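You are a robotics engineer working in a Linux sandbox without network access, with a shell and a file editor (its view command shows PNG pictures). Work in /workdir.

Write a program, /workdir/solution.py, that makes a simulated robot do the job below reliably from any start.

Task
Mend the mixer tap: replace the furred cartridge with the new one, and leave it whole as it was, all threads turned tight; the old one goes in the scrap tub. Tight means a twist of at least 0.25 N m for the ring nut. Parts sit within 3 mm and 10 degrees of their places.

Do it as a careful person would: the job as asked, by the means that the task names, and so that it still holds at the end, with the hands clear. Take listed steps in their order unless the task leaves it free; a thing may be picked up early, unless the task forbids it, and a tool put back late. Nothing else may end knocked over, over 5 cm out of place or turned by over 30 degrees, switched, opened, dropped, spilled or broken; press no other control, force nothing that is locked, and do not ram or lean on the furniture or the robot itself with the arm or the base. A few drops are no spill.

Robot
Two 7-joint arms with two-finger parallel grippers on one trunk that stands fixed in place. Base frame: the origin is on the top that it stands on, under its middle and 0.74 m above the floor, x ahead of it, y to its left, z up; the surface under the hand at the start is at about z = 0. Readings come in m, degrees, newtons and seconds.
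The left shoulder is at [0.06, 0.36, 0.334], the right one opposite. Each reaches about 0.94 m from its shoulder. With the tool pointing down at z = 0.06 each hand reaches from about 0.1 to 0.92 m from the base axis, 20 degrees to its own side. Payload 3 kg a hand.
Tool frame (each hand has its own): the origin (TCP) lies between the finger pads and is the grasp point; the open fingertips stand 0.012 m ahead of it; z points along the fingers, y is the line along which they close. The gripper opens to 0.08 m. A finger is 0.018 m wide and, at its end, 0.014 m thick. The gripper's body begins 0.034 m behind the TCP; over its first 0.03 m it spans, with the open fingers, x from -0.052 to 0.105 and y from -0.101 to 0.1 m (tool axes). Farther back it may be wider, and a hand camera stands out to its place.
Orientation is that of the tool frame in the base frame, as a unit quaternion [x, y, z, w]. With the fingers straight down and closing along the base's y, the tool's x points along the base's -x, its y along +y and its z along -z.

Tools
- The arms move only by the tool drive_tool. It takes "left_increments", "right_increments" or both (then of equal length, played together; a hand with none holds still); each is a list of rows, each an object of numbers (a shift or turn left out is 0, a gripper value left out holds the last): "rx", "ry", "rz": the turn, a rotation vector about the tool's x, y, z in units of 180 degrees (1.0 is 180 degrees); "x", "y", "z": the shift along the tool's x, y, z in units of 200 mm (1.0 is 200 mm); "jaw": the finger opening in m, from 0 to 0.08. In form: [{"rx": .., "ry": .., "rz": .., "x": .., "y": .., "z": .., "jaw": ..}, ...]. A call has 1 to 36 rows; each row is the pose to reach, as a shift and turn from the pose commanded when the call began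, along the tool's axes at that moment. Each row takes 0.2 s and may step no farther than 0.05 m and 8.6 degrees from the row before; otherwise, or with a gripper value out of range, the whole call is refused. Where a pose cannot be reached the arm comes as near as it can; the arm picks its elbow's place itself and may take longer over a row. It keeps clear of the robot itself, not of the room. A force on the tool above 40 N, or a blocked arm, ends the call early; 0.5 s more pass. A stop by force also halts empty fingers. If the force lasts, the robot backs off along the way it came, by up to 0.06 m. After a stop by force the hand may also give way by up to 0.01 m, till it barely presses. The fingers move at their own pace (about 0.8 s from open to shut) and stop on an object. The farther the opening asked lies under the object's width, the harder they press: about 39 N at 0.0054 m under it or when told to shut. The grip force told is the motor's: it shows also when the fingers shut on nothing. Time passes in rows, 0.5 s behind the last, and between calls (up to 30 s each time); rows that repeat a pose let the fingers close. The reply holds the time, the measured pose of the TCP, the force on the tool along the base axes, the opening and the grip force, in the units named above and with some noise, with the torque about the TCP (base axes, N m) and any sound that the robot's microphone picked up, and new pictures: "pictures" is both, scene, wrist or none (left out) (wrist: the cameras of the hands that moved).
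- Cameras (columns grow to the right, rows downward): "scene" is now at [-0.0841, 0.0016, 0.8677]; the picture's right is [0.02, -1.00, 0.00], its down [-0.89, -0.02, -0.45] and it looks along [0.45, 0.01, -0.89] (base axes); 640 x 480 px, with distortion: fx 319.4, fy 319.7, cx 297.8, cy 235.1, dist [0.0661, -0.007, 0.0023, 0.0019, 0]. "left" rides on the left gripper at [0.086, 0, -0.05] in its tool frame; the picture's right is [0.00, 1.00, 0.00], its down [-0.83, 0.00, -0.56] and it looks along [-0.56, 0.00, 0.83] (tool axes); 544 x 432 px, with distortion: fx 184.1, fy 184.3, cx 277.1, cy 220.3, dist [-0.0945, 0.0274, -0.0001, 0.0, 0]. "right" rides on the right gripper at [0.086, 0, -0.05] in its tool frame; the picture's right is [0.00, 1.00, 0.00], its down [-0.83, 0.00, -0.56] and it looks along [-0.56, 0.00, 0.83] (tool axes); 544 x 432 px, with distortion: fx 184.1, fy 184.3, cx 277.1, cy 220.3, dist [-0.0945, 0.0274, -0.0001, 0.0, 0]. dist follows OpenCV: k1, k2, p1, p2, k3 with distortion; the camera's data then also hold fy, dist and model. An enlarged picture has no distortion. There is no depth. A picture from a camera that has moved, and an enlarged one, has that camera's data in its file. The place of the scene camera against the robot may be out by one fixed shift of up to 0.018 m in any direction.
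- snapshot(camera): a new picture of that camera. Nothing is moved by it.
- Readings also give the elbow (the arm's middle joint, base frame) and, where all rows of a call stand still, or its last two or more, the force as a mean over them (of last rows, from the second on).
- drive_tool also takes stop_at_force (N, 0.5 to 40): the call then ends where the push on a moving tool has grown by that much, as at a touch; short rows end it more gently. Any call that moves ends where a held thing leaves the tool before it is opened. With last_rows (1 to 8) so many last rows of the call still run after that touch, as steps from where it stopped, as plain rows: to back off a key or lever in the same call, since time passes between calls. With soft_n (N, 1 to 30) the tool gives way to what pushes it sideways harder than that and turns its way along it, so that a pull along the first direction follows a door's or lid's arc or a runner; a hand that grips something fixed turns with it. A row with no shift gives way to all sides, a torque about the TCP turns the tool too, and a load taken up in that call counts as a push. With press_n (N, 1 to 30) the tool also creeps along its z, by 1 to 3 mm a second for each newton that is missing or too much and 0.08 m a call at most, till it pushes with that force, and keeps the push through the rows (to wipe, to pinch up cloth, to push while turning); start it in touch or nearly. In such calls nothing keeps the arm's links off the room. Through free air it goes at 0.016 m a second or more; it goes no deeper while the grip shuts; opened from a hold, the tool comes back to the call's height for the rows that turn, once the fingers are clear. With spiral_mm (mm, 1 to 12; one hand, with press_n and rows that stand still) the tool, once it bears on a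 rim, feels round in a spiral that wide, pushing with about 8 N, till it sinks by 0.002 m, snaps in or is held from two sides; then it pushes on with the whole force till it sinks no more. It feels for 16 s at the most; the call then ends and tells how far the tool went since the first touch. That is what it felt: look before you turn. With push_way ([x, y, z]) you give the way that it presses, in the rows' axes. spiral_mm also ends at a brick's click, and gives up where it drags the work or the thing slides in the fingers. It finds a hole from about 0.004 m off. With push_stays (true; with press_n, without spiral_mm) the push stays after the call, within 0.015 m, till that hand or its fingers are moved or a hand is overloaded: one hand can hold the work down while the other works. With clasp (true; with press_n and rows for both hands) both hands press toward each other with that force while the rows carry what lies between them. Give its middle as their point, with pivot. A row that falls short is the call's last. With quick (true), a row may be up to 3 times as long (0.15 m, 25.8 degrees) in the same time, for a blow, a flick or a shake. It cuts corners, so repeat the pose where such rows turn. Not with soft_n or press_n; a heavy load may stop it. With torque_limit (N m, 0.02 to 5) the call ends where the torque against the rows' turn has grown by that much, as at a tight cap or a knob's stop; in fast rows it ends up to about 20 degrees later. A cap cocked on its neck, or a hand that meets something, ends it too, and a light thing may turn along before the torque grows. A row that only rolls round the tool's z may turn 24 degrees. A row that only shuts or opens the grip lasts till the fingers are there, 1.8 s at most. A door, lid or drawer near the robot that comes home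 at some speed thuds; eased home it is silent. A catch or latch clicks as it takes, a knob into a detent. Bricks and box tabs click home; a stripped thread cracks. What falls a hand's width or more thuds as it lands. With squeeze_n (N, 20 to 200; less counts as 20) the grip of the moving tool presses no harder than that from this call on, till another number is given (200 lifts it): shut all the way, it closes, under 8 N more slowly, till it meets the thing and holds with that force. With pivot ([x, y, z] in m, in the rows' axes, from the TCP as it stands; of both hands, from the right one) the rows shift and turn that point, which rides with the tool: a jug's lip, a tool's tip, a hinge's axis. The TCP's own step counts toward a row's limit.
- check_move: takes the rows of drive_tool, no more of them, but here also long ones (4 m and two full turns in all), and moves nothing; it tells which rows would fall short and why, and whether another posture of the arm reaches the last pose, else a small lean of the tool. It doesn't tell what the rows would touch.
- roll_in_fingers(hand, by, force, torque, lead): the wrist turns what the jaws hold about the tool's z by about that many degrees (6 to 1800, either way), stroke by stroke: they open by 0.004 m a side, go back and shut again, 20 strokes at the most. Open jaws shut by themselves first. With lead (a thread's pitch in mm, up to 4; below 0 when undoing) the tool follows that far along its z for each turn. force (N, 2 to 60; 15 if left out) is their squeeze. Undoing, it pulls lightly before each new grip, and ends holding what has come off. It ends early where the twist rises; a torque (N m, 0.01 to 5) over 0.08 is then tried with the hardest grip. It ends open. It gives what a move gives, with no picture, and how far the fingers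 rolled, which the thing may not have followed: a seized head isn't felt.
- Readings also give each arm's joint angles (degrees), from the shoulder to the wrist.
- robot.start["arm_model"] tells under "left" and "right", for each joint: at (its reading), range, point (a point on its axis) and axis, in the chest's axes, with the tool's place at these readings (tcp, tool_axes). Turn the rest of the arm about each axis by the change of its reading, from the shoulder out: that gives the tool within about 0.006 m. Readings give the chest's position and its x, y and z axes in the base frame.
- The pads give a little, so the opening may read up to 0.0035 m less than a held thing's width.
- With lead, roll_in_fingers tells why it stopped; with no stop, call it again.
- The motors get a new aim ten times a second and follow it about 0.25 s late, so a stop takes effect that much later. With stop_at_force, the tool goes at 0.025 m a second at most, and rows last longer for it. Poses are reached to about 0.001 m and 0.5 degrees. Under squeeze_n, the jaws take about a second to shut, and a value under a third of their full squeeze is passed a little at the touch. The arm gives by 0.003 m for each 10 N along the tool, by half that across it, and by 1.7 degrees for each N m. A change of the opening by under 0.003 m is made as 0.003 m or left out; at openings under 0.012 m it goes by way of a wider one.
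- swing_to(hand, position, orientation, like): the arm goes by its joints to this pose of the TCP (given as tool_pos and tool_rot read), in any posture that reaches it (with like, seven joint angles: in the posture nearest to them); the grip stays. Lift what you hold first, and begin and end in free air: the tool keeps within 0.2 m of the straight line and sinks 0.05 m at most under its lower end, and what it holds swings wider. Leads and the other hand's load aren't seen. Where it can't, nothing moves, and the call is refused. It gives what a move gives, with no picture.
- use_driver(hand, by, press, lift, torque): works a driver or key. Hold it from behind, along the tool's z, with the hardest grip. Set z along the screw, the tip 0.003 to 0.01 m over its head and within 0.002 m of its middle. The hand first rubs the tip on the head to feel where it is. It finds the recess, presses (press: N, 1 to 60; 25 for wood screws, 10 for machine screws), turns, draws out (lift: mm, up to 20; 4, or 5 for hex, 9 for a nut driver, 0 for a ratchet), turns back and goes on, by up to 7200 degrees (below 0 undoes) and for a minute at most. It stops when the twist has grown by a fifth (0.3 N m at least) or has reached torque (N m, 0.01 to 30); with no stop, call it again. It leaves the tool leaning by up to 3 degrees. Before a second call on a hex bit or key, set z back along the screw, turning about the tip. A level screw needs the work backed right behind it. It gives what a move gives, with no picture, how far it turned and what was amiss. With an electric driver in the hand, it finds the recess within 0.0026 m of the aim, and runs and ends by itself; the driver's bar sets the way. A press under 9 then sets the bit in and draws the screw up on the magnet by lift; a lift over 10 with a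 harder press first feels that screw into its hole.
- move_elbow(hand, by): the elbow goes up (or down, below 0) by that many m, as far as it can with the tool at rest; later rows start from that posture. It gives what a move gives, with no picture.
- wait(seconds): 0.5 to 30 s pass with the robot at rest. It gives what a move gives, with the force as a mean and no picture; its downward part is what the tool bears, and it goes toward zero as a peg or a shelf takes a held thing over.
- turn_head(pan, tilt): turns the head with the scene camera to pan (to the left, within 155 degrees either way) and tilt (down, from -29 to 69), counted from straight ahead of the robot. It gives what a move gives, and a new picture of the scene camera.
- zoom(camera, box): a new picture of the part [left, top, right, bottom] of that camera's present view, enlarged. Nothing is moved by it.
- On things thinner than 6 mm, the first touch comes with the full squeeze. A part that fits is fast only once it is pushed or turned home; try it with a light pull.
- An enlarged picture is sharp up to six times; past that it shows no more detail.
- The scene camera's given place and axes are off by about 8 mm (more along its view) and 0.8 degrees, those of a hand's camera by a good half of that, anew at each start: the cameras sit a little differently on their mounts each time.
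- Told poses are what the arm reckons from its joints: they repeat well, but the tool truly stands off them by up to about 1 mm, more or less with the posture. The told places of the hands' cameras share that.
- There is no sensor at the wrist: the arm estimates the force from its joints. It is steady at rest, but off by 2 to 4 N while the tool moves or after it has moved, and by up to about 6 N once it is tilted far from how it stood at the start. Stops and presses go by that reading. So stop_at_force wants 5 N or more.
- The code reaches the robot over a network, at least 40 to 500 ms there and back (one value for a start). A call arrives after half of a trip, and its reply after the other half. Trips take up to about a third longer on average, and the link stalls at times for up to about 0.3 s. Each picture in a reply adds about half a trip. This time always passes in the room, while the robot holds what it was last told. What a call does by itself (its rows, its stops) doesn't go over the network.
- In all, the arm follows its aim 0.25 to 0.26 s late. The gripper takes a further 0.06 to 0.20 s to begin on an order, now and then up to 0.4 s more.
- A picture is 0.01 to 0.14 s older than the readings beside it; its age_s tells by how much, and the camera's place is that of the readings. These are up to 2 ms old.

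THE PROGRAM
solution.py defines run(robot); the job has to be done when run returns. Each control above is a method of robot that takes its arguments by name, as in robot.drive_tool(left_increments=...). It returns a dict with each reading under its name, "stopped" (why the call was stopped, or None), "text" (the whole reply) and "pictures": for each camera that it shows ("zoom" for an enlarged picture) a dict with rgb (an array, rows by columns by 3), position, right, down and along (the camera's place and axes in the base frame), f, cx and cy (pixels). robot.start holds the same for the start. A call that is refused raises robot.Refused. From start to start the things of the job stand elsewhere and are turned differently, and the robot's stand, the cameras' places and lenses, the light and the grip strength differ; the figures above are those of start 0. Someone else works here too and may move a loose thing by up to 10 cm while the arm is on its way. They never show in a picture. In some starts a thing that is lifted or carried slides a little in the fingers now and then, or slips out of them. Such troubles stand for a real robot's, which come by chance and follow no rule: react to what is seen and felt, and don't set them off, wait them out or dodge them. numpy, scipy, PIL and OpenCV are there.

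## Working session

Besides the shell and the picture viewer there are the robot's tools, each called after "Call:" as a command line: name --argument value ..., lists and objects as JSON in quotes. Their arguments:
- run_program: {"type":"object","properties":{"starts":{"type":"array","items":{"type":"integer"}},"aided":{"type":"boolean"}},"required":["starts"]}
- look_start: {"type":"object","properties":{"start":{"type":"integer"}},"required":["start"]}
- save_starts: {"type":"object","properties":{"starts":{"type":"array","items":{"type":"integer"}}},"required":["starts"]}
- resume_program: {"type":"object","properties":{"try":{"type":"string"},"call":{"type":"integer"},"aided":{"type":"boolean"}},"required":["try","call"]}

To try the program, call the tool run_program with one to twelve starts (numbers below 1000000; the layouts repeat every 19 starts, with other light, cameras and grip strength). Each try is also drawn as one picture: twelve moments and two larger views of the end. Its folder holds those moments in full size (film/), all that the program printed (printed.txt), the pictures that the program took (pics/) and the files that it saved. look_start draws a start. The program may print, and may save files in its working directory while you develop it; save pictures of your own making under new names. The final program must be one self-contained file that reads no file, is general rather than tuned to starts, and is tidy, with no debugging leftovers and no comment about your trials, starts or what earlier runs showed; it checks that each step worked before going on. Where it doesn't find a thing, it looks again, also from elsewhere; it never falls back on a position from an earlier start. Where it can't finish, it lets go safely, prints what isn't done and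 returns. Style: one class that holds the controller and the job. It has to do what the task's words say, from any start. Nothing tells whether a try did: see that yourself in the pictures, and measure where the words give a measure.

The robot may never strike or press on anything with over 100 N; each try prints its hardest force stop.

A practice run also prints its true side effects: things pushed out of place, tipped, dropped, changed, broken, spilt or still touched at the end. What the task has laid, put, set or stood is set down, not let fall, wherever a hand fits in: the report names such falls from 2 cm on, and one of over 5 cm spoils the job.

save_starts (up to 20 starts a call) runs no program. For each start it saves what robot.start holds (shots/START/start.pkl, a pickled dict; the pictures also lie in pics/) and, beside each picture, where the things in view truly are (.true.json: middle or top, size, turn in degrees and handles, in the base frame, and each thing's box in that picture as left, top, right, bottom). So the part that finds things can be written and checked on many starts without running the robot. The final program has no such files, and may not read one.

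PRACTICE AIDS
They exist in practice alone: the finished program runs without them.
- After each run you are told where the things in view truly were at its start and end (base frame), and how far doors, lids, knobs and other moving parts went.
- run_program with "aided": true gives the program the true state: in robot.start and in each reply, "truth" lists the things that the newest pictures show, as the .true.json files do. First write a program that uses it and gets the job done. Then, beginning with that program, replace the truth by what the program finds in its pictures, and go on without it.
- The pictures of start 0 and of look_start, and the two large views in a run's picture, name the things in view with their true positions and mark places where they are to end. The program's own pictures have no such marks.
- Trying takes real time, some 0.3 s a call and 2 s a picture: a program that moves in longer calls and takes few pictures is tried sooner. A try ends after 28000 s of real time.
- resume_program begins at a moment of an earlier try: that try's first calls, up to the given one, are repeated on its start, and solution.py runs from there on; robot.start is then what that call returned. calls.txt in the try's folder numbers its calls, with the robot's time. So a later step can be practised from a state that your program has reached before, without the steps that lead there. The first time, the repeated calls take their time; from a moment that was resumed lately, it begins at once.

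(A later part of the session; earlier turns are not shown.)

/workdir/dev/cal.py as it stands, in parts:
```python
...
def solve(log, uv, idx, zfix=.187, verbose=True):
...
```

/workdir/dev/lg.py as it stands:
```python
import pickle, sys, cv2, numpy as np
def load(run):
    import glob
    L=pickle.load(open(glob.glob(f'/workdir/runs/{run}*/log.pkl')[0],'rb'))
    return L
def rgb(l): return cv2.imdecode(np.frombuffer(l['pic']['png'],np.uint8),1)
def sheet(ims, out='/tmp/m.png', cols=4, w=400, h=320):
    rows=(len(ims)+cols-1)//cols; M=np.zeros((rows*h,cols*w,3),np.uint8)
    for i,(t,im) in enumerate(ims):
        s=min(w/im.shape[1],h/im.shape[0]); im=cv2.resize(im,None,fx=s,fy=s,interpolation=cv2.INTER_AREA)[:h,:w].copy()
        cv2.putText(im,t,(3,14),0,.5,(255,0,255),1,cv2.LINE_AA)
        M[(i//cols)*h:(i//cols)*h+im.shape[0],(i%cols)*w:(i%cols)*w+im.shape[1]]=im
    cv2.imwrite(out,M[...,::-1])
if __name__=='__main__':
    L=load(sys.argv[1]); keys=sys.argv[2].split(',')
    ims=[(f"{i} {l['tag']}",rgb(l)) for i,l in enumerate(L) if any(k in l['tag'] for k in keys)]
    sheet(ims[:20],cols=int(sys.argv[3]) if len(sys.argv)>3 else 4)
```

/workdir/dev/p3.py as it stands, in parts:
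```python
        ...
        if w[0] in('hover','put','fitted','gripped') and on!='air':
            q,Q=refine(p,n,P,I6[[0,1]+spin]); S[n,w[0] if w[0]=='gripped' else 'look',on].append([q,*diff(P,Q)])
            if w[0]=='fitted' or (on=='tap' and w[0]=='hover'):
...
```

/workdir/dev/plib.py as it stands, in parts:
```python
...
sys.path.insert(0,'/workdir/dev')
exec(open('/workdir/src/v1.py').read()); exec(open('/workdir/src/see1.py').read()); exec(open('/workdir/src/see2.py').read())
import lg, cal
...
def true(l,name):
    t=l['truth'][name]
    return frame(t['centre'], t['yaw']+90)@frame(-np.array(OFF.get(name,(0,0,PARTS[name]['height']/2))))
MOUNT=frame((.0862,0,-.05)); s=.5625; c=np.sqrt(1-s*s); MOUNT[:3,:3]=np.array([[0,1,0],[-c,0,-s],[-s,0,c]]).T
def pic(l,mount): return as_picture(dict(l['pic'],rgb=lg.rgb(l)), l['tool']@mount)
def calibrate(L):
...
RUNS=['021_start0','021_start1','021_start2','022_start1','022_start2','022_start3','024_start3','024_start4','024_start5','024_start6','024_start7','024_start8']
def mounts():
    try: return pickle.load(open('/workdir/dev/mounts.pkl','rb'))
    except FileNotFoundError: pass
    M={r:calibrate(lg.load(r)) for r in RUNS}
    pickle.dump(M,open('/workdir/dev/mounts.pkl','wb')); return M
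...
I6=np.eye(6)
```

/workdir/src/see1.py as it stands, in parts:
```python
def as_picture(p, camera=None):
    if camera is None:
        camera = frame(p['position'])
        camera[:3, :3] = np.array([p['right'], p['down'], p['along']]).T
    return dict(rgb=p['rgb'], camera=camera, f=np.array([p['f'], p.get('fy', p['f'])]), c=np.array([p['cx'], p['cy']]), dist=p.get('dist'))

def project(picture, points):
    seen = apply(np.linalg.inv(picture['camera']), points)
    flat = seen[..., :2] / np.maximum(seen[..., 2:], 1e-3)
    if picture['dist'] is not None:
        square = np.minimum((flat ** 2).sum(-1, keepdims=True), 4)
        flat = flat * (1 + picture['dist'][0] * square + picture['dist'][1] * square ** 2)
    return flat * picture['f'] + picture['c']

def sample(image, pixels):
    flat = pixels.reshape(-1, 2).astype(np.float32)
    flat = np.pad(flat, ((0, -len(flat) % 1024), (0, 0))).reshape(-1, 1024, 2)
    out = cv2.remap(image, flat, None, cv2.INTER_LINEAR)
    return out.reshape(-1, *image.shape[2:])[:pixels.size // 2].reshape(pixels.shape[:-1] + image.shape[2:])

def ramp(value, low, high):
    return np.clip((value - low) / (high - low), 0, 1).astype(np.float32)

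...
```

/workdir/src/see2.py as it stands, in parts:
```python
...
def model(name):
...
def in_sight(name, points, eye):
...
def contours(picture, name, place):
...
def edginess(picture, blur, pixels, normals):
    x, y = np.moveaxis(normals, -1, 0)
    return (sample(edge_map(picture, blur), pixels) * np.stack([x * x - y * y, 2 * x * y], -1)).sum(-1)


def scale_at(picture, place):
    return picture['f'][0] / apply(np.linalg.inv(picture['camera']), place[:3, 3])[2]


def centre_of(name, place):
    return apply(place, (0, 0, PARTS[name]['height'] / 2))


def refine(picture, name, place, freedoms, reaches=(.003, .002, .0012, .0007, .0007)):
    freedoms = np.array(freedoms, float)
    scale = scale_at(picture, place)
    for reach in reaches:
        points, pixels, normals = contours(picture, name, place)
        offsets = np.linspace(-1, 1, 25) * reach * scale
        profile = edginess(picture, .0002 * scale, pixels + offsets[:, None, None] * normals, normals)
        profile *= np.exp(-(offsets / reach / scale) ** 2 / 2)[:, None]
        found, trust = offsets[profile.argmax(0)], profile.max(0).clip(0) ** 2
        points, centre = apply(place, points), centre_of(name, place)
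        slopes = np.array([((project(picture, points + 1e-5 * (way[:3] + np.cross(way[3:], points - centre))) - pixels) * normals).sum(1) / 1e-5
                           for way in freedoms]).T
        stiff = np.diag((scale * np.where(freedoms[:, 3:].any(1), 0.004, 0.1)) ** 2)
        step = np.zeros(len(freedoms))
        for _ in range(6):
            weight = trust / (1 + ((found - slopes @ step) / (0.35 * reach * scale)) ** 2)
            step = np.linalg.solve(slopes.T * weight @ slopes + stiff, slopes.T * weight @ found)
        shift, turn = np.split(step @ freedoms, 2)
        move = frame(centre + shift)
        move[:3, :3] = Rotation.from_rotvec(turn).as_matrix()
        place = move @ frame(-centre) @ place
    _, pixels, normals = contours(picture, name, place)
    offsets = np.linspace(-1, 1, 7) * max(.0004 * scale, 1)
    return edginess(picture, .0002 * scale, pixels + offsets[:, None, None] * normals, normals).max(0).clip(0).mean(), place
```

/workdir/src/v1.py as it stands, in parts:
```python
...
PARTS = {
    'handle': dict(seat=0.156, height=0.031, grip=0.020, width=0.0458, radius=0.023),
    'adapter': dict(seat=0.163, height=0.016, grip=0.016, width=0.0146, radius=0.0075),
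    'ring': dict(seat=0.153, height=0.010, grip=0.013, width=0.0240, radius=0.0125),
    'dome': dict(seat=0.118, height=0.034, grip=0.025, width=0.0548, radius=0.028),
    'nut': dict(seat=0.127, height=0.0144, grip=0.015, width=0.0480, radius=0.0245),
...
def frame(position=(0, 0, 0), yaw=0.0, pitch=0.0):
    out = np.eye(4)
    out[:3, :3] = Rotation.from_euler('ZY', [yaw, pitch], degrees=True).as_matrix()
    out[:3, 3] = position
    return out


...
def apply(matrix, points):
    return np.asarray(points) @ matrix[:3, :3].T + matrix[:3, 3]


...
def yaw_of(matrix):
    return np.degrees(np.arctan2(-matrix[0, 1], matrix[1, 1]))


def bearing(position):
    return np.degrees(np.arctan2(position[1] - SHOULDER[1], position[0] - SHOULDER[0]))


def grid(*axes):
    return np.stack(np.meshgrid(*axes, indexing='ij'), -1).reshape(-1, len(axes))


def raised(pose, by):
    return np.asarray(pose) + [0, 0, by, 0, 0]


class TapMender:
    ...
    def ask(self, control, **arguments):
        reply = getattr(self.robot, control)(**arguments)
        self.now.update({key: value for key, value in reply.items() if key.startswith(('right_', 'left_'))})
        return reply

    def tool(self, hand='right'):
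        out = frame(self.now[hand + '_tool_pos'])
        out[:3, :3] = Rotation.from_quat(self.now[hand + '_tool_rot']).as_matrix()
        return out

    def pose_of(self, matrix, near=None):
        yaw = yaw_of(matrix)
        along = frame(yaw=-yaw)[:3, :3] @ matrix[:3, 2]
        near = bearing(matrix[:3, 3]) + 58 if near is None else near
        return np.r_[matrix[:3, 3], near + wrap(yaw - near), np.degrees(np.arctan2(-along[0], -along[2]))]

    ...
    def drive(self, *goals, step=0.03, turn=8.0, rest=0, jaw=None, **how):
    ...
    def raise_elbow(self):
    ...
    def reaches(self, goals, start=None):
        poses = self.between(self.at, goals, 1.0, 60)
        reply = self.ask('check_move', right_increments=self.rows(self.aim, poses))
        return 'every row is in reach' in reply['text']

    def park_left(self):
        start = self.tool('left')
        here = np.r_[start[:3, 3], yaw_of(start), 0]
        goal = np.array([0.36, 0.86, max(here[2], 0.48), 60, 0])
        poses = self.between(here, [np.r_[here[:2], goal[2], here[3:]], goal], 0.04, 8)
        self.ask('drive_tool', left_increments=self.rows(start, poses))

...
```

```bash
cd /workdir/dev; cat > p4.py <<'E'
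from plib import *
from collections import defaultdict
M=mounts(); S=defaultdict(list)
def light(p): return np.log(cv2.GaussianBlur(p['rgb'].astype(np.float32), (0, 0), 0.8) + 8)
ims=[]
for r in RUNS:
    m,D,T,_,_=M[r]; L=lg.load(r)
    l=[l for l in L if l['tag']=='survey0'][0]; p=pic(l,m)
    seen=sample(light(p),project(p,grid(np.arange(.12,.42,.01),np.arange(-.3,.3,.01),[0]))); table=np.median(seen[seen[:,0]>0],0)
    print(r,np.exp(table).round(), (table[2]-table[0]).round(2), (table[0]-table[1]).round(2))
    ims.append((r,p['rgb']))
    for l in L:
        w=l['tag'].split()
        if len(w)<2 or w[1] not in l['truth'] or w[1] not in PARTS or l['truth'][w[1]]['tilt']>1: continue
        n=w[1]; p=pic(l,m); P=true(l,n)
        if P[2,3]>.002 or w[0] not in('hover','put'): continue
        eye=apply(np.linalg.inv(P),p['camera'][:3,3]); li=light(p)-table
        for c,pts in model(n)[2]:
            pts=pts[in_sight(n,pts,eye)]
            v=sample(li,project(p,apply(P,pts))); S[n,c].append(np.c_[v[:,0]-v[:,1],v[:,2]-v[:,0],v[:,1]])
        a=np.radians(np.arange(0,360,6)); R=PARTS[n]['radius']+.012
        v=sample(li,project(p,apply(P,np.c_[R*np.cos(a),R*np.sin(a),0*a]))); S['table',n].append(np.c_[v[:,0]-v[:,1],v[:,2]-v[:,0],v[:,1]])
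for k in sorted(S):
    a=np.concatenate(S[k]); print('%-16s'%' '.join(k),'r-g',np.percentile(a[:,0],[5,25,50,75,95]).round(2),'b-r',np.percentile(a[:,1],[5,25,50,75,95]).round(2),'g',np.percentile(a[:,2],[5,25,50,75,95]).round(2))
lg.sheet(ims)
E
python3 p4.py
```

```text
021_start0 [170. 157. 123.] -0.32 0.08
021_start1 [158. 144. 113.] -0.34 0.1
021_start2 [153. 146. 122.] -0.23 0.04
022_start1 [160. 144. 113.] -0.34 0.1
022_start2 [160. 153. 127.] -0.23 0.04
022_start3 [139. 130. 102.] -0.31 0.07
024_start3 [146. 137. 107.] -0.31 0.07
024_start4 [128. 119.  98.] -0.27 0.07
024_start5 [145. 137. 110.] -0.28 0.06
024_start6 [168. 163. 134.] -0.23 0.03
024_start7 [170. 155. 118.] -0.37 0.09
024_start8 [166. 157. 130.] -0.24 0.06
adapter white    r-g [-0.06 -0.05 -0.04 -0.04 -0.02] b-r [0.06 0.14 0.16 0.18 0.21] g [-0.04  0.12  0.19  0.33  0.42]
dome chrome      r-g [-0.05 -0.04 -0.02 -0.01  0.01] b-r [-0.02  0.01  0.04  0.16  0.19] g [-0.84 -0.16 -0.06  0.03  0.13]
handle blue      r-g [-0.54 -0.49 -0.43 -0.17 -0.06] b-r [0.23 0.53 1.06 1.15 1.21] g [-0.69 -0.5  -0.41 -0.27  0.02]
handle chrome    r-g [-0.06 -0.04 -0.03 -0.01  0.01] b-r [-0.02  0.02  0.15  0.17  0.22] g [-1.04 -0.4  -0.13  0.01  0.14]
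handle red       r-g [0.01 0.37 0.8  0.93 0.99] b-r [-0.94 -0.87 -0.73 -0.27  0.11] g [-1.08 -0.91 -0.78 -0.43 -0.01]
new blue         r-g [-0.45 -0.28 -0.13 -0.04 -0.02] b-r [0.12 0.2  0.46 0.76 1.08] g [-0.83 -0.64 -0.42 -0.19  0.03]
new dark         r-g [-0.24 -0.09 -0.03  0.    0.02] b-r [-0.01  0.04  0.15  0.36  0.68] g [-1.4  -1.09 -0.95 -0.72 -0.43]
new white        r-g [-0.07 -0.05 -0.03 -0.02 -0.01] b-r [0.06 0.09 0.13 0.18 0.24] g [-0.19 -0.01  0.08  0.25  0.36]
nut brass        r-g [0.09 0.2  0.21 0.23 0.25] b-r [-0.91 -0.83 -0.78 -0.7  -0.22] g [-0.66 -0.49 -0.4  -0.32 -0.08]
ring red         r-g [0.26 0.73 0.87 0.96 1.  ] b-r [-0.95 -0.9  -0.85 -0.73 -0.26] g [-1.2  -1.06 -0.96 -0.87 -0.48]
table adapter    r-g [-0.05 -0.01 -0.01 -0.    0.01] b-r [-0.02  0.    0.01  0.03  0.18] g [-0.12 -0.01  0.1   0.18  0.33]
table dome       r-g [-0.04 -0.01 -0.01  0.    0.01] b-r [-0.02 -0.    0.01  0.04  0.17] g [-0.58 -0.21 -0.04  0.05  0.16]
table handle     r-g [-0.05 -0.04 -0.01  0.    0.01] b-r [-0.03 -0.    0.02  0.16  0.18] g [-1.04 -0.21 -0.05  0.07  0.16]
table new        r-g [-0.2  -0.02 -0.01 -0.    0.02] b-r [-0.03  0.01  0.04  0.08  0.61] g [-0.33 -0.08  0.03  0.14  0.23]
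table nut        r-g [-0.02 -0.    0.    0.13  0.23] b-r [-0.8  -0.36 -0.    0.02  0.05] g [-0.42 -0.26 -0.05  0.06  0.2 ]
table ring       r-g [-0.01  0.    0.01  0.01  0.02] b-r [-0.04 -0.02 -0.    0.01  0.02] g [-0.24 -0.07  0.02  0.11  0.28]
```

View /tmp/m.png

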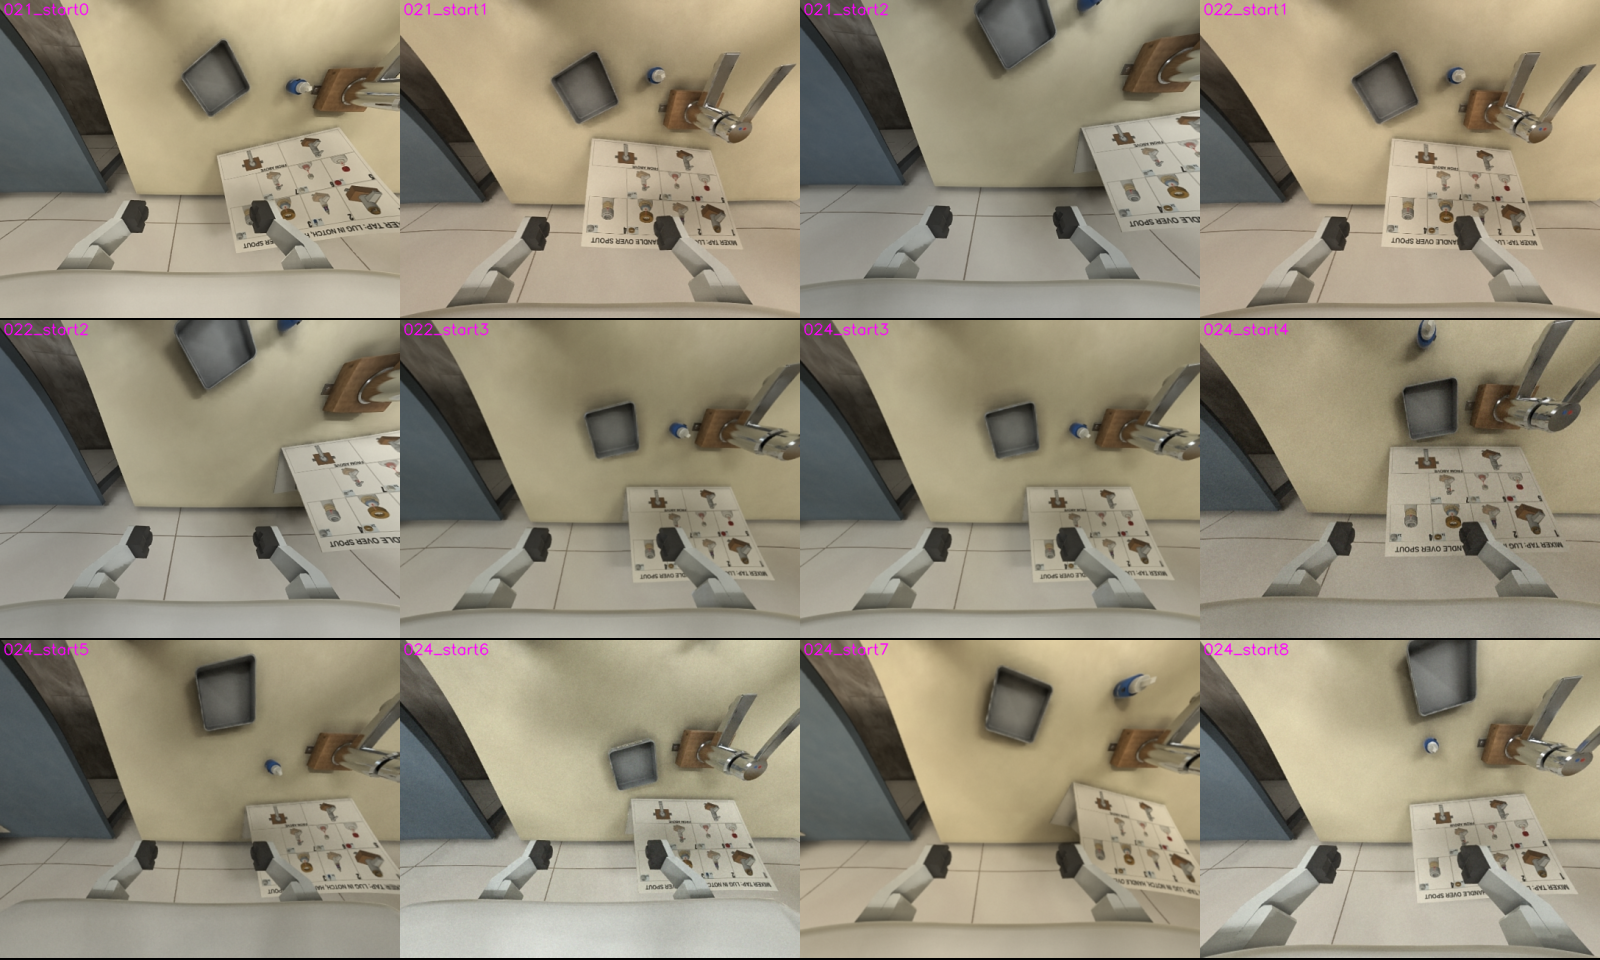

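```bash
cd /workdir; python3 - <<'E'
s=open('src/see2.py').read()
a=s.index('def refine')
s=s[:a]+'''def tones(picture):
    if 'tones' not in picture:
        light = np.log(cv2.GaussianBlur(picture['rgb'].astype(np.float32), (0, 0), 0.8) + 8)
        red, green, blue = np.moveaxis(light - picture['table'], -1, 0)
        warm, cool = red - green, blue - red
        picture['tones'] = dict(
            table=ramp(abs(cool), .09, .04) * ramp(abs(warm), .08, .04) * ramp(green, -1.1, -.8),
            wood=ramp(warm, .06, .14) * ramp(green - blue, .02, .08) * ramp(warm, .5, .35),
            grey=ramp(cool, .09, .15) * ramp(cool, .4, .3) * ramp(green, -.05, -.25),
            pale=ramp(cool, .04, .09), blue=ramp(cool, .25, .45), red=ramp(warm, .35, .55), dark=ramp(green, -.5, -.8),
            brass=ramp(cool, -.4, -.6) * ramp(warm, .45, .3), white=ramp(cool, .04, .09) * ramp(cool, .4, .3) * ramp(green, -.6, -.3),
            chrome=np.maximum(ramp(cool, .04, .09) * ramp(cool, .4, .3), .4 * ramp(abs(cool), .1, .05)),
            furred=ramp(abs(cool), .35, .25) * ramp(green, -1, -.7))
    return picture['tones']


def hue_fit(picture, name, place, shifts=np.zeros((1, 3))):
    eye = apply(np.linalg.inv(place), picture['camera'][:3, 3])
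    fits = {}
    for colour, points in model(name)[2]:
        points = apply(place, points[in_sight(name, points, eye)][:30])
        seen = sample(tones(picture)[colour], project(picture, points + shifts[:, None])) if len(points) else np.zeros((len(shifts), 0))
        fits.setdefault(colour, []).append((seen.sum(1) + 1.5) / (len(points) + 3))
    return {colour: np.mean(values, 0) for colour, values in fits.items()}


def quality(pictures, name, place):
    edges, hues = [], []
    for picture in pictures:
        scale = scale_at(picture, place)
        _, pixels, normals = contours(picture, name, place)
        offsets = np.linspace(-1, 1, 7)[:, None, None] * max(.0004 * scale, 1)
        inside = ((pixels > 0) & (pixels < picture['rgb'].shape[1::-1])).all(1)
        best = edginess(picture, .0002 * scale, pixels + offsets * normals, normals).max(0).clip(0)
        edges.append(best.sum() / max(inside.sum(), 0.6 * len(inside), 1))
        hues.append(np.mean(list(hue_fit(picture, name, place).values())))
    return np.mean(edges) * (0.6 + 0.6 * min(np.mean(hues), 0.9))


def refine(pictures, name, place, freedoms, reaches=(.003, .002, .0012, .0007, .0007)):
    for reach in reaches:
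        centre, rows = centre_of(name, place), []
        for picture in pictures:
            scale = scale_at(picture, place)
            points, pixels, normals = contours(picture, name, place)
            offsets = np.linspace(-1, 1, 25)
            profile = edginess(picture, .0002 * scale, pixels + offsets[:, None, None] * normals * reach * scale, normals)
            profile *= np.exp(-offsets ** 2 / 2)[:, None]
            points = apply(place, points)
            slopes = [((project(picture, points + 1e-5 * (way[:3] + np.cross(way[3:], points - centre))) - pixels) * normals).sum(1) / (1e-5 * scale)
                      for way in freedoms]
            rows.append(np.array([offsets[profile.argmax(0)] * reach, profile.max(0).clip(0) ** 2, *slopes]))
        rows = np.hstack(rows)
        found, trust, slopes = rows[0], rows[1], rows[2:]
        stiffness = np.diag(np.where(freedoms[:, 3:].any(1), 0.004, 0.1) ** 2)
        step = np.zeros(len(freedoms))
        for _ in range(6):
            weight = trust / (1 + ((found - step @ slopes) / (0.35 * reach)) ** 2)
            step = np.linalg.solve(slopes * weight @ slopes.T + stiffness, slopes * weight @ found)
        shift, turn = np.split(step @ freedoms, 2)
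        move = frame(centre + shift)
        move[:3, :3] = Rotation.from_rotvec(turn).as_matrix()
        place = move @ frame(-centre) @ place
    return quality(pictures, name, place), place


def shortlist(picture, name, places, shifts, blur, count=6):
    found = []
    for place in places:
        points, pixels, normals = contours(picture, name, place)
        some = slice(None, None, len(points) // 90 + 1)
        pixels = project(picture, apply(place, points[some]) + shifts[:, None])
        score = edginess(picture, blur * scale_at(picture, places[0]), pixels, normals[some]).mean(1)
        score = score + 0.4 * np.mean(list(hue_fit(picture, name, place, shifts).values()), 0)
        for _ in range(3):
            best = score.argmax()
            found.append((score[best], frame(shifts[best]) @ place))
            score[np.linalg.norm(shifts - shifts[best], axis=1) < 4 * blur] = -1
    return [place for _, place in sorted(found, key=lambda item: -item[0])[:count]]
'''
open('src/see2.py','w').write(s)
s=open('dev/plib.py').read()
s=s.replace("def pic(l,mount): return as_picture(dict(l['pic'],rgb=lg.rgb(l)), l['tool']@mount)","""TABLE=[np.zeros(3)]
def pic(l,mount): return dict(as_picture(dict(l['pic'],rgb=lg.rgb(l)), l['tool']@mount),table=TABLE[0],tool=l['tool'])
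def load(r):
    L=lg.load(r); l=[l for l in L if l['tag']=='survey0'][0]; p=pic(l,MOUNT)
    seen=sample(np.log(p['rgb'].astype(np.float32)+8),project(p,grid(np.arange(.12,.42,.01),np.arange(-.3,.3,.01),[0]))); TABLE[0]=np.median(seen[seen[:,0]>0],0)
    return L""")
open('dev/plib.py','w').write(s)
E
cd dev; cat > p5.py <<'E'
from plib import *
import time
M=mounts(); rng=np.random.default_rng(1); out={}
def moved(v):
    m=frame(v[3:6]); m[:3,:3]=Rotation.from_rotvec(v[:3]).as_matrix(); return m
MARKS=np.array([(-.02,0,.031),(.02,0,.031),(0,.02,.031),(0,-.02,.031),(-.04,0,.031)])
for r in RUNS:
    L=load(r); C=[l for l in L if l['tag']=='calib']; T=M[r][2]
    tap=frame([*(T[:2]+rng.uniform(-.025,.025,2)),.156],rng.uniform(-6,6)); mount=MOUNT; seen=[]; t=time.time(); qs=[]
    for i,l in enumerate(C):
        p=pic(l,mount); span=.036 if i==0 else .024
        sh=grid(np.arange(-span,span+1e-9,.003),np.arange(-span,span+1e-9,.003),[-.012,0,.012])
        cands=shortlist(p,'handle',[tap@frame(yaw=y) for y in ((-10,-5,0,5,10) if i==0 else (0,))],sh,.0012,4)
        q,P=max((refine([p],'handle',c,I6[[0,1,2,5]],(.004,.003,.002,.0012,.0007,.0007)) for c in cands),key=lambda a:a[0])
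        qs.append(q)
        seen.append((p,project(p,apply(P,MARKS))))
        def res(v):
            H=frame([*v[6:8],.156],v[8])
            return np.concatenate([((project(dict(p,camera=p['tool']@MOUNT@moved(v)),apply(H,MARKS))-u)/scale_at(p,H)*1000).ravel() for p,u in seen]+[v[:3]/.01*.2,v[3:6]/.006*.2])
        s=least_squares(res,np.r_[np.zeros(6),P[:2,3],yaw_of(P)],loss='soft_l1',f_scale=.3,x_scale=[.01]*3+[.001]*5+[1]); v=s.x
        mount=MOUNT@moved(v); tap=frame([*v[6:8],.156],v[8])
    d=np.linalg.inv(M[r][0])@mount
    print(r,np.round(qs,2),'rms %.2f'%s.fun.std(),'t',(d[:3,3]*1000).round(1),'r',np.degrees(Rotation.from_matrix(d[:3,:3]).as_rotvec()).round(2),'tap',((tap[:2,3]-T[:2])*1000).round(2),round(v[8],2),'%.1fs'%(time.time()-t))
    out[r]=(mount,np.array([tap[:2,3]-[.008,0]]*2),T,0,0)
pickle.dump(out,open('mounts2.pkl','wb'))
E
python3 p5.py; sed -e 's/lg.load(r)/load(r)/; s/refine(p,/refine([p],/g; s/^M=mounts()/M=pickle.load(open(sys.argv[1],"rb"))/' p3.py > p3b.py; (python3 p3b.py mounts.pkl > /tmp/a.txt & python3 p3b.py mounts2.pkl > /tmp/b.txt; wait); for k in 'gripped-free' 'look t' 'z tap' 'gripped t'; do grep "$k" /tmp/a.txt | cut -c1-52,90-; echo; grep "$k" /tmp/b.txt | cut -c1-52,90-; echo ----; done
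```

```text
021_start0 [0.76 0.73 0.82 0.8  0.82 0.86 0.84] rms 0.28 t [ 0.1 -0.1 -0.1] r [-0.08 -0.02 -0.02] tap [-0.48 -0.03] -0.3 1.2s
021_start1 [0.75 0.72 0.82 0.82 0.77 0.83 0.85] rms 0.25 t [-0.   0.3 -0. ] r [0.06 0.02 0.  ] tap [ 0.01 -0.05] -0.04 1.2s
021_start2 [0.77 0.76 0.79 0.8  0.83 0.83] rms 0.24 t [0.2 0.6 0.1] r [ 0.17 -0.08  0.02] tap [-0.26  0.  ] -0.36 0.9s
022_start1 [0.77 0.73 0.82 0.83 0.77 0.83 0.85] rms 0.25 t [ 0.1  0.2 -0. ] r [ 0.03 -0.04  0.  ] tap [0.11 0.08] -0.7 1.2s
022_start2 [0.76 0.76 0.8  0.8  0.83 0.83] rms 0.15 t [-0.   0.4  0.1] r [0.11 0.01 0.02] tap [-0.24 -0.09] 0.05 1.0s
022_start3 [0.79 0.73 0.82 0.84 0.81 0.85 0.84] rms 0.27 t [0.1 0.2 0.1] r [ 0.03 -0.06  0.02] tap [ 0.12 -0.  ] -0.08 1.2s
024_start3 [0.79 0.73 0.81 0.84 0.81 0.85 0.85] rms 0.28 t [ 0.1  0.3 -0.3] r [ 0.11 -0.06 -0.05] tap [ 0.25 -0.09] -0.46 1.1s
024_start4 [0.71 0.7  0.84 0.78 0.81 0.82 0.84] rms 0.20 t [ 0.2  0.1 -0.1] r [-0.01 -0.06 -0.01] tap [-0.11  0.04] -0.11 1.2s
024_start5 [0.78 0.7  0.82 0.83 0.81 0.86 0.81] rms 0.20 t [0.1 0.2 0.2] r [ 0.02 -0.05 -0.02] tap [ 0.19 -0.09] -0.05 1.1s
024_start6 [0.77 0.69 0.8  0.81 0.78 0.85 0.83] rms 0.19 t [ 0.   0.2 -0.2] r [ 0.05  0.   -0.  ] tap [ 0.13 -0.15] -0.2 1.1s
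024_start7 [0.76 0.7  0.87 0.83 0.84 0.84 0.85] rms 0.13 t [-0.   0.2 -0. ] r [0.04 0.03 0.  ] tap [-0.21  0.39] -0.09 1.2s
024_start8 [0.78 0.72 0.85 0.83 0.86 0.85 0.82] rms 0.13 t [-0.   0.1 -0.1] r [-0.03 -0.    0.02] tap [-0.41  0.4 ] 0.23 1.4s
adapter gripped-free table          5 q 0.70..0.79 mx [2.2 0.  1.1 0.  1.3 0.5]
adapter gripped-free tap           12 q 0.72..0.78 mx [1.7 0.  1.1 0.  2.  0.9]
dome gripped-free table             5 q 0.77..0.80 mx [0.6 0.  0.6 0.  0.4 0. ]
dome gripped-free tap              12 q 0.61..0.67 mx [0.7 0.  0.6 0.  0.3 0. ]
handle gripped-free table           5 q 0.72..0.78 mx [1.6 0.  0.8 0.  0.4 0.1]
handle gripped-free tap            12 q 0.69..0.75 mx [1.1 0.  0.6 0.  0.3 0.1]
new gripped-free table              5 q 0.69..0.74 mx [1.2 0.  0.7 0.  1.1 0.3]
nut gripped-free table              5 q 0.86..0.90 mx [1.2 0.  0.8 0.  0.4 0. ]
nut gripped-free tap               12 q 0.67..0.72 mx [1.  0.  0.7 0.  0.6 0. ]
old gripped-free tap                5 q 0.53..0.59 mx [1.  0.  0.4 0.  0.3 0.1]
ring gripped-free table             5 q 0.72..0.86 mx [0.9 0.  0.6 0.  0.5 0. ]
ring gripped-free tap              12 q 0.59..0.66 m 0.  0.7 0.  0.4 0. ]

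adapter gripped-free table          5 q 0.69..0.80 mx [2.1 0.  1.  0.  1.5 0.5]
adapter gripped-free tap           12 q 0.72..0.78 mx [1.2 0.  0.9 0.  1.5 0.7]
dome gripped-free table             5 q 0.77..0.80 m 0.  0.6 0.  0.3 0. ]
dome gripped-free tap              12 q 0.60..0.67 mx [0.9 0.  0.6 0.  0.2 0. ]
handle gripped-free table           5 q 0.72..0.78 mx [1.6 0.  0.8 0.  0.3 0.1]
handle gripped-free tap            12 q 0.69..0.75 mx [1.1 0.  0.5 0.  0.3 0.1]
new gripped-free table              5 q 0.69..0.74 mx [1.  0.  0.6 0.  1.1 0.1]
nut gripped-free table              5 q 0.86..0.90 mx [1.1 0.  0.8 0.  0.4 0. ]
nut gripped-free tap               12 q 0.67..0.72 mx [1.  0.  0.7 0.  0.5 0. ]
old gripped-free tap                5 q 0.53..0.59 mx [1.  0.  0.3 0.  0.4 0.1]
ring gripped-free table             5 q 0.72..0.85 mx [0.9 0.  0.5 0.  0.5 0. ]
ring gripped-free tap              12 q 0.59..0.66 mx [1.  0.  0.7 0.  0.3 0. ]
----
adapter look table                 17 q 0.77..0.85 mx [1.4 1.  0.  0.  0.  1.8]
adapter look tap                   17 q 0.61..0.72 mx [0.7 0.7 0.  0.  0.  2.9]
dome look table                    17 q 0.69..0.80 mx [1.  1.2 0.  0.  0.  0. ]
dome look tap                      16 q 0.59..0.67 mx [0.9 0.5 0.  0.  0.  0. ]
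handle look table                  17 q 0.74..0.80 mx [1.1 0.8 0.  0.  0.  0.9]
handle look tap                    17 q 0.66..0.74 mx [0.4 0.5 0.  0.  0.  0.7]
new look table                      5 q 0.69..0.80 mx [0.6 0.9 0.  0.  0.  0.4]
new look tap                        3 q 0.58..0.62 mx [0.2 0.4 0.  0.  0.  1.1]
nut look table                     10 q 0.87..0.92 mx [1.1 0.3 0.  0.  0.  0. ]
nut look tap                       15 q 0.68..0.76 mx [0.8 0.7 0.  0.  0.  0. ]
old look tap                        5 q 0.58..0.63 mx [0.5 0.4 0.  0.  0.  0.7]
ring look table                    17 q 0.89..0.93 mx [1.2 0.9 0.  0.  0.  0. ]
ring look tap                      17 q 0.67..0.79 mx [0.7 0.7 0.  0.  0.  0. ]

adapter look table                 17 q 0.77..0.86 mx [1.3 1.  0.  0.  0.  2.3]
adapter look tap                   17 q 0.61..0.71 mx [0.9 0.7 0.  0.  0.  3.2]
dome look table                    17 q 0.70..0.80 m 1.3 0.  0.  0.  0. ]
dome look tap                      16 q 0.59..0.67 m 0.4 0.  0.  0.  0. ]
handle look table                  17 q 0.74..0.81 mx [1.3 0.7 0.  0.  0.  0.9]
handle look tap                    17 q 0.67..0.75 mx [0.5 0.5 0.  0.  0.  0.7]
new look table                      5 q 0.70..0.80 mx [0.6 0.9 0.  0.  0.  0.5]
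new look tap                        3 q 0.57..0.61 mx [0.2 0.4 0.  0.  0.  1.2]
nut look table                     10 q 0.88..0.92 mx [1.  0.3 0.  0.  0.  0. ]
nut look tap                       15 q 0.67..0.75 mx [0.7 0.7 0.  0.  0.  0. ]
old look tap                        5 q 0.58..0.63 mx [0.4 0.4 0.  0.  0.  0.7]
ring look table                    17 q 0.89..0.93 m 0.9 0.  0.  0.  0. ]
ring look tap                      17 q 0.67..0.79 mx [0.9 0.7 0.  0.  0.  0. ]
----
adapter z tap                      17 q 0.54..0.79 mx [0.  0.  0.8 0.  0.  3.8]
dome z tap                         16 q 0.58..0.68 mx [0.  0.  1.4 0.  0.  0. ]
handle z tap                       17 q 0.66..0.74 mx [0.  0.  0.6 0.  0.  0.5]
new z tap                           3 q 0.53..0.62 mx [0.  0.  0.4 0.  0.  1.9]
nut z tap                          15 q 0.58..0.75 mx [0. 0. 1. 0. 0. 0.]
old z tap                           5 q 0.58..0.60 mx [0.  0.  0.6 0.  0.  1.7]
ring z tap                         17 q 0.55..0.79 mx [0.  0.  1.2 0.  0.  0. ]

adapter z tap                      17 q 0.57..0.76 mx [0.  0.  0.9 0.  0.  3.8]
dome z tap                         16 q 0.59..0.69 m 0.  1.6 0.  0.  0. ]
handle z tap                       17 q 0.66..0.74 mx [0.  0.  0.5 0.  0.  0.5]
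new z tap                           3 q 0.53..0.62 mx [0.  0.  0.5 0.  0.  2.5]
nut z tap                          15 q 0.58..0.75 m 0.  0.8 0.  0.  0. ]
old z tap                           5 q 0.58..0.60 mx [0.  0.  0.5 0.  0.  1.7]
ring z tap                         17 q 0.55..0.79 m0. 1. 0. 0. 0.]
----
adapter gripped table               5 q 0.69..0.80 mx [0.5 0.7 0.  0.  0.  0.8]
adapter gripped tap                12 q 0.72..0.77 mx [0.9 0.5 0.  0.  0.  1.6]
dome gripped table                  5 q 0.77..0.79 mx [1.  0.7 0.  0.  0.  0. ]
dome gripped tap                   12 q 0.60..0.67 mx [0.5 0.6 0.  0.  0.  0. ]
handle gripped table                5 q 0.67..0.79 mx [1.6 0.4 0.  0.  0.  0.6]
handle gripped tap                 12 q 0.69..0.75 mx [0.6 0.5 0.  0.  0.  0.3]
new gripped table                   5 q 0.68..0.73 m 0.7 0.  0.  0.  0.5]
nut gripped table                   5 q 0.86..0.90 mx [0.9 0.6 0.  0.  0.  0. ]
nut gripped tap                    12 q 0.68..0.73 mx [0.6 0.5 0.  0.  0.  0. ]
old gripped tap                     5 q 0.52..0.59 mx [0.3 0.6 0.  0.  0.  0.9]
ring gripped table                  5 q 0.71..0.86 mx [0.6 0.6 0.  0.  0.  0. ]
ring gripped tap                   12 q 0.60..0.66 mx [0.4 0.7 0.  0.  0.  0. ]

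adapter gripped table               5 q 0.69..0.81 mx [0.8 0.7 0.  0.  0.  0.8]
adapter gripped tap                12 q 0.72..0.78 mx [0.5 0.6 0.  0.  0.  1.1]
dome gripped table                  5 q 0.77..0.79 mx [0.8 0.6 0.  0.  0.  0. ]
dome gripped tap                   12 q 0.61..0.67 mx [0.8 0.6 0.  0.  0.  0. ]
handle gripped table                5 q 0.66..0.79 mx [2.  0.4 0.  0.  0.  0.4]
handle gripped tap                 12 q 0.69..0.75 mx [0.8 0.4 0.  0.  0.  0.3]
new gripped table                   5 q 0.68..0.73 m 0.9 0.  0.  0.  0.4]
nut gripped table                   5 q 0.87..0.90 m 0.7 0.  0.  0.  0. ]
nut gripped tap                    12 q 0.69..0.73 mx [0.4 0.5 0.  0.  0.  0. ]
old gripped tap                     5 q 0.52..0.59 mx [0.5 0.5 0.  0.  0.  0.8]
ring gripped table                  5 q 0.72..0.86 mx [0.7 0.6 0.  0.  0.  0. ]
ring gripped tap                   12 q 0.60..0.66 mx [0.6 0.7 0.  0.  0.  0. ]
----
```

```bash
cd /workdir; cat > src/x3.py <<'E'

def run(robot):
    a=TapMender(robot); a.park_left()
    a.drive(np.r_[a.at[:2],max(a.at[2],.4),a.at[3:]],[.5,-.33,.4,0,0],jaw=.048)
    for x,y in ((.25,-.1),(.35,-.1),(.45,-.1),(.45,-.3),(.55,-.3),(.4,.1),(.25,.05)):
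        az=bearing((x,y)); s=''
        for d in (-60,-30,0,30,60,90,120,150,180):
            s+=' %d:'%d+''.join('Y' if a.reaches([[x,y,.2,az+d,0],[x,y,.06,az+d,l],[x,y,.03,az+d,l]]) else '-' for l in (-22,60,72))
        print(x,y,round(az),s)
    for yaw,leans in ((175,(45,55,62,70,-20,-30)),):
        a.drive([.5,-.3,.4,yaw,0],[.5,-.3,.15,yaw,0]); a.raise_elbow()
        for l in leans:
            a.drive([.5,-.3,.12,yaw,l]); a.drive([.5,-.3,.07,yaw,l],step=.01)
            r=a.drive([.5,-.3,.005,yaw,l],step=.001,stop_at_force=7)
            print('lean',l,'touch z',a.tool()[2,3],a.pose_of(a.tool()).round(3),r['stopped'],a.now['right_wrist_force'],a.now['right_moment'],a.now['right_elbow'],a.now['right_joint angles'])
            if l in (62,-30): a.ask('snapshot',camera='scene')
            a.drive(raised(a.at,.05))
E
cat src/v1.py src/x3.py > solution.py
```

```text
(no output)
```

Call:
run_program --starts '[5]'

```text
start 5: the program ran to its end; ended at 137 s after 225 calls; force stops 1, the hardest at 40 N; side effects: none; picture: runs/027_start5/film.png
truly, at the start (base frame, m): new cartridge middle [0.406, 0.008, 0.04], turned 26.0 degrees; dome cover middle [0.355, 0.2, 0.135], turned -90.0 degrees; mixer handle middle [0.318, 0.2, 0.174], turned -90.0 degrees; scrap tub top [0.235, -0.148, 0.004], turned -79.0 degrees; leaflet middle [0.643, 0.177, 0.133], turned -84.0 degrees
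truly, at the end (base frame, m): new cartridge middle [0.406, 0.008, 0.04], turned 26.0 degrees; dome cover middle [0.355, 0.2, 0.135], turned -90.0 degrees; mixer handle middle [0.318, 0.2, 0.174], turned -90.0 degrees; scrap tub top [0.235, -0.148, 0.004], turned -79.0 degrees; scrap tub middle [0.235, -0.148, 0.02], turned -79.0 degrees
:Y--
0.45 -0.3 9  -60:YYY -30:YYY 0:YYY 30:YYY 60:YYY 90:YYY 120:YYY 150:YYY 180:Y--
0.55 -0.3 7  -60:YYY -30:YYY 0:YYY 30:YYY 60:YYY 90:YYY 120:YYY 150:YYY 180:Y--
0.4 0.1 54  -60:YYY -30:YY- 0:YY- 30:YY- 60:YYY 90:YYY 120:YYY 150:YYY 180:Y--
0.25 0.05 65  -60:YYY -30:YYY 0:YYY 30:YYY 60:YY- 90:YYY 120:Y-- 150:YYY 180:Y--
lean 45 touch z 0.0152 [ 5.00000e-01 -3.00000e-01  1.50000e-02  1.75016e+02  4.48620e+01] stopped in row 20 (right hand): the force on the tool passed its limit at 40 N (the readings are from after the stop); the commanded pose is now the measured one [1.9, 0.7, -2.2] [-0.08, -0.01, -0.15] [0.2709, -0.4491, 0.567] [-35.6, 32.1, 37.6, 146.5, -157.3, 42.1, -29.1]
lean 55 touch z 0.0165 [ 5.00000e-01 -3.00000e-01  1.60000e-02  1.74924e+02  5.48260e+01] stopped in row 21 (right hand): the force on the tool changed by as much as was asked; the commanded pose now lies on the row's line, as far along as the tool got [2.4, 0.7, -1.3] [-0.12, 0.08, -0.24] [0.2781, -0.432, 0.567] [-30.0, 31.8, 34.1, 150.6, -163.2, 55.9, -21.2]
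lean 62 touch z 0.0249 [ 5.0000e-01 -3.0000e-01  2.5000e-02  1.7491e+02  6.1909e+01] stopped in row 12 (right hand): the force on the tool changed by as much as was asked; the commanded pose now lies on the row's line, as far along as the tool got [2.5, 1.5, -4.0] [-0.17, -0.31, -0.31] [0.2779, -0.375, 0.5771] [-11.6, 28.0, 20.3, 152.8, -163.6, 63.6, -10.4]
lean 70 touch z 0.0335 [ 5.00000e-01 -3.00000e-01  3.40000e-02  1.74882e+02  6.98580e+01] stopped in row 2 (right hand): the force on the tool changed by as much as was asked; the commanded pose now lies on the row's line, as far along as the tool got [2.9, 1.0, -4.9] [-0.09, -0.33, -0.17] [0.2851, -0.36, 0.5709] [-6.0, 29.3, 16.8, 155.2, -163.7, 75.3, -7.3]
lean -20 touch z 0.0148 [ 5.00000e-01 -3.00000e-01  1.50000e-02  1.75272e+02 -1.99330e+01] stopped in row 23 (right hand): the force on the tool changed by as much as was asked; the commanded pose now lies on the row's line, as far along as the tool got [0.3, -2.4, 0.5] [0.35, 0.16, -0.12] [0.287, -0.428, 0.558] [-26.9, 33.5, 30.5, 131.1, -21.4, 41.7, -154.2]
lean -30 touch z 0.0153 [ 5.00000e-01 -3.00000e-01  1.50000e-02  1.74742e+02 -2.99430e+01] stopped in row 21 (right hand): the force on the tool changed by as much as was asked; the commanded pose now lies on the row's line, as far along as the tool got [0.1, -3.1, 0.5] [0.31, 0.08, -0.08] [0.3019, -0.4358, 0.5401] [-27.3, 38.0, 31.7, 123.6, -17.6, 55.0, -156.8]
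```

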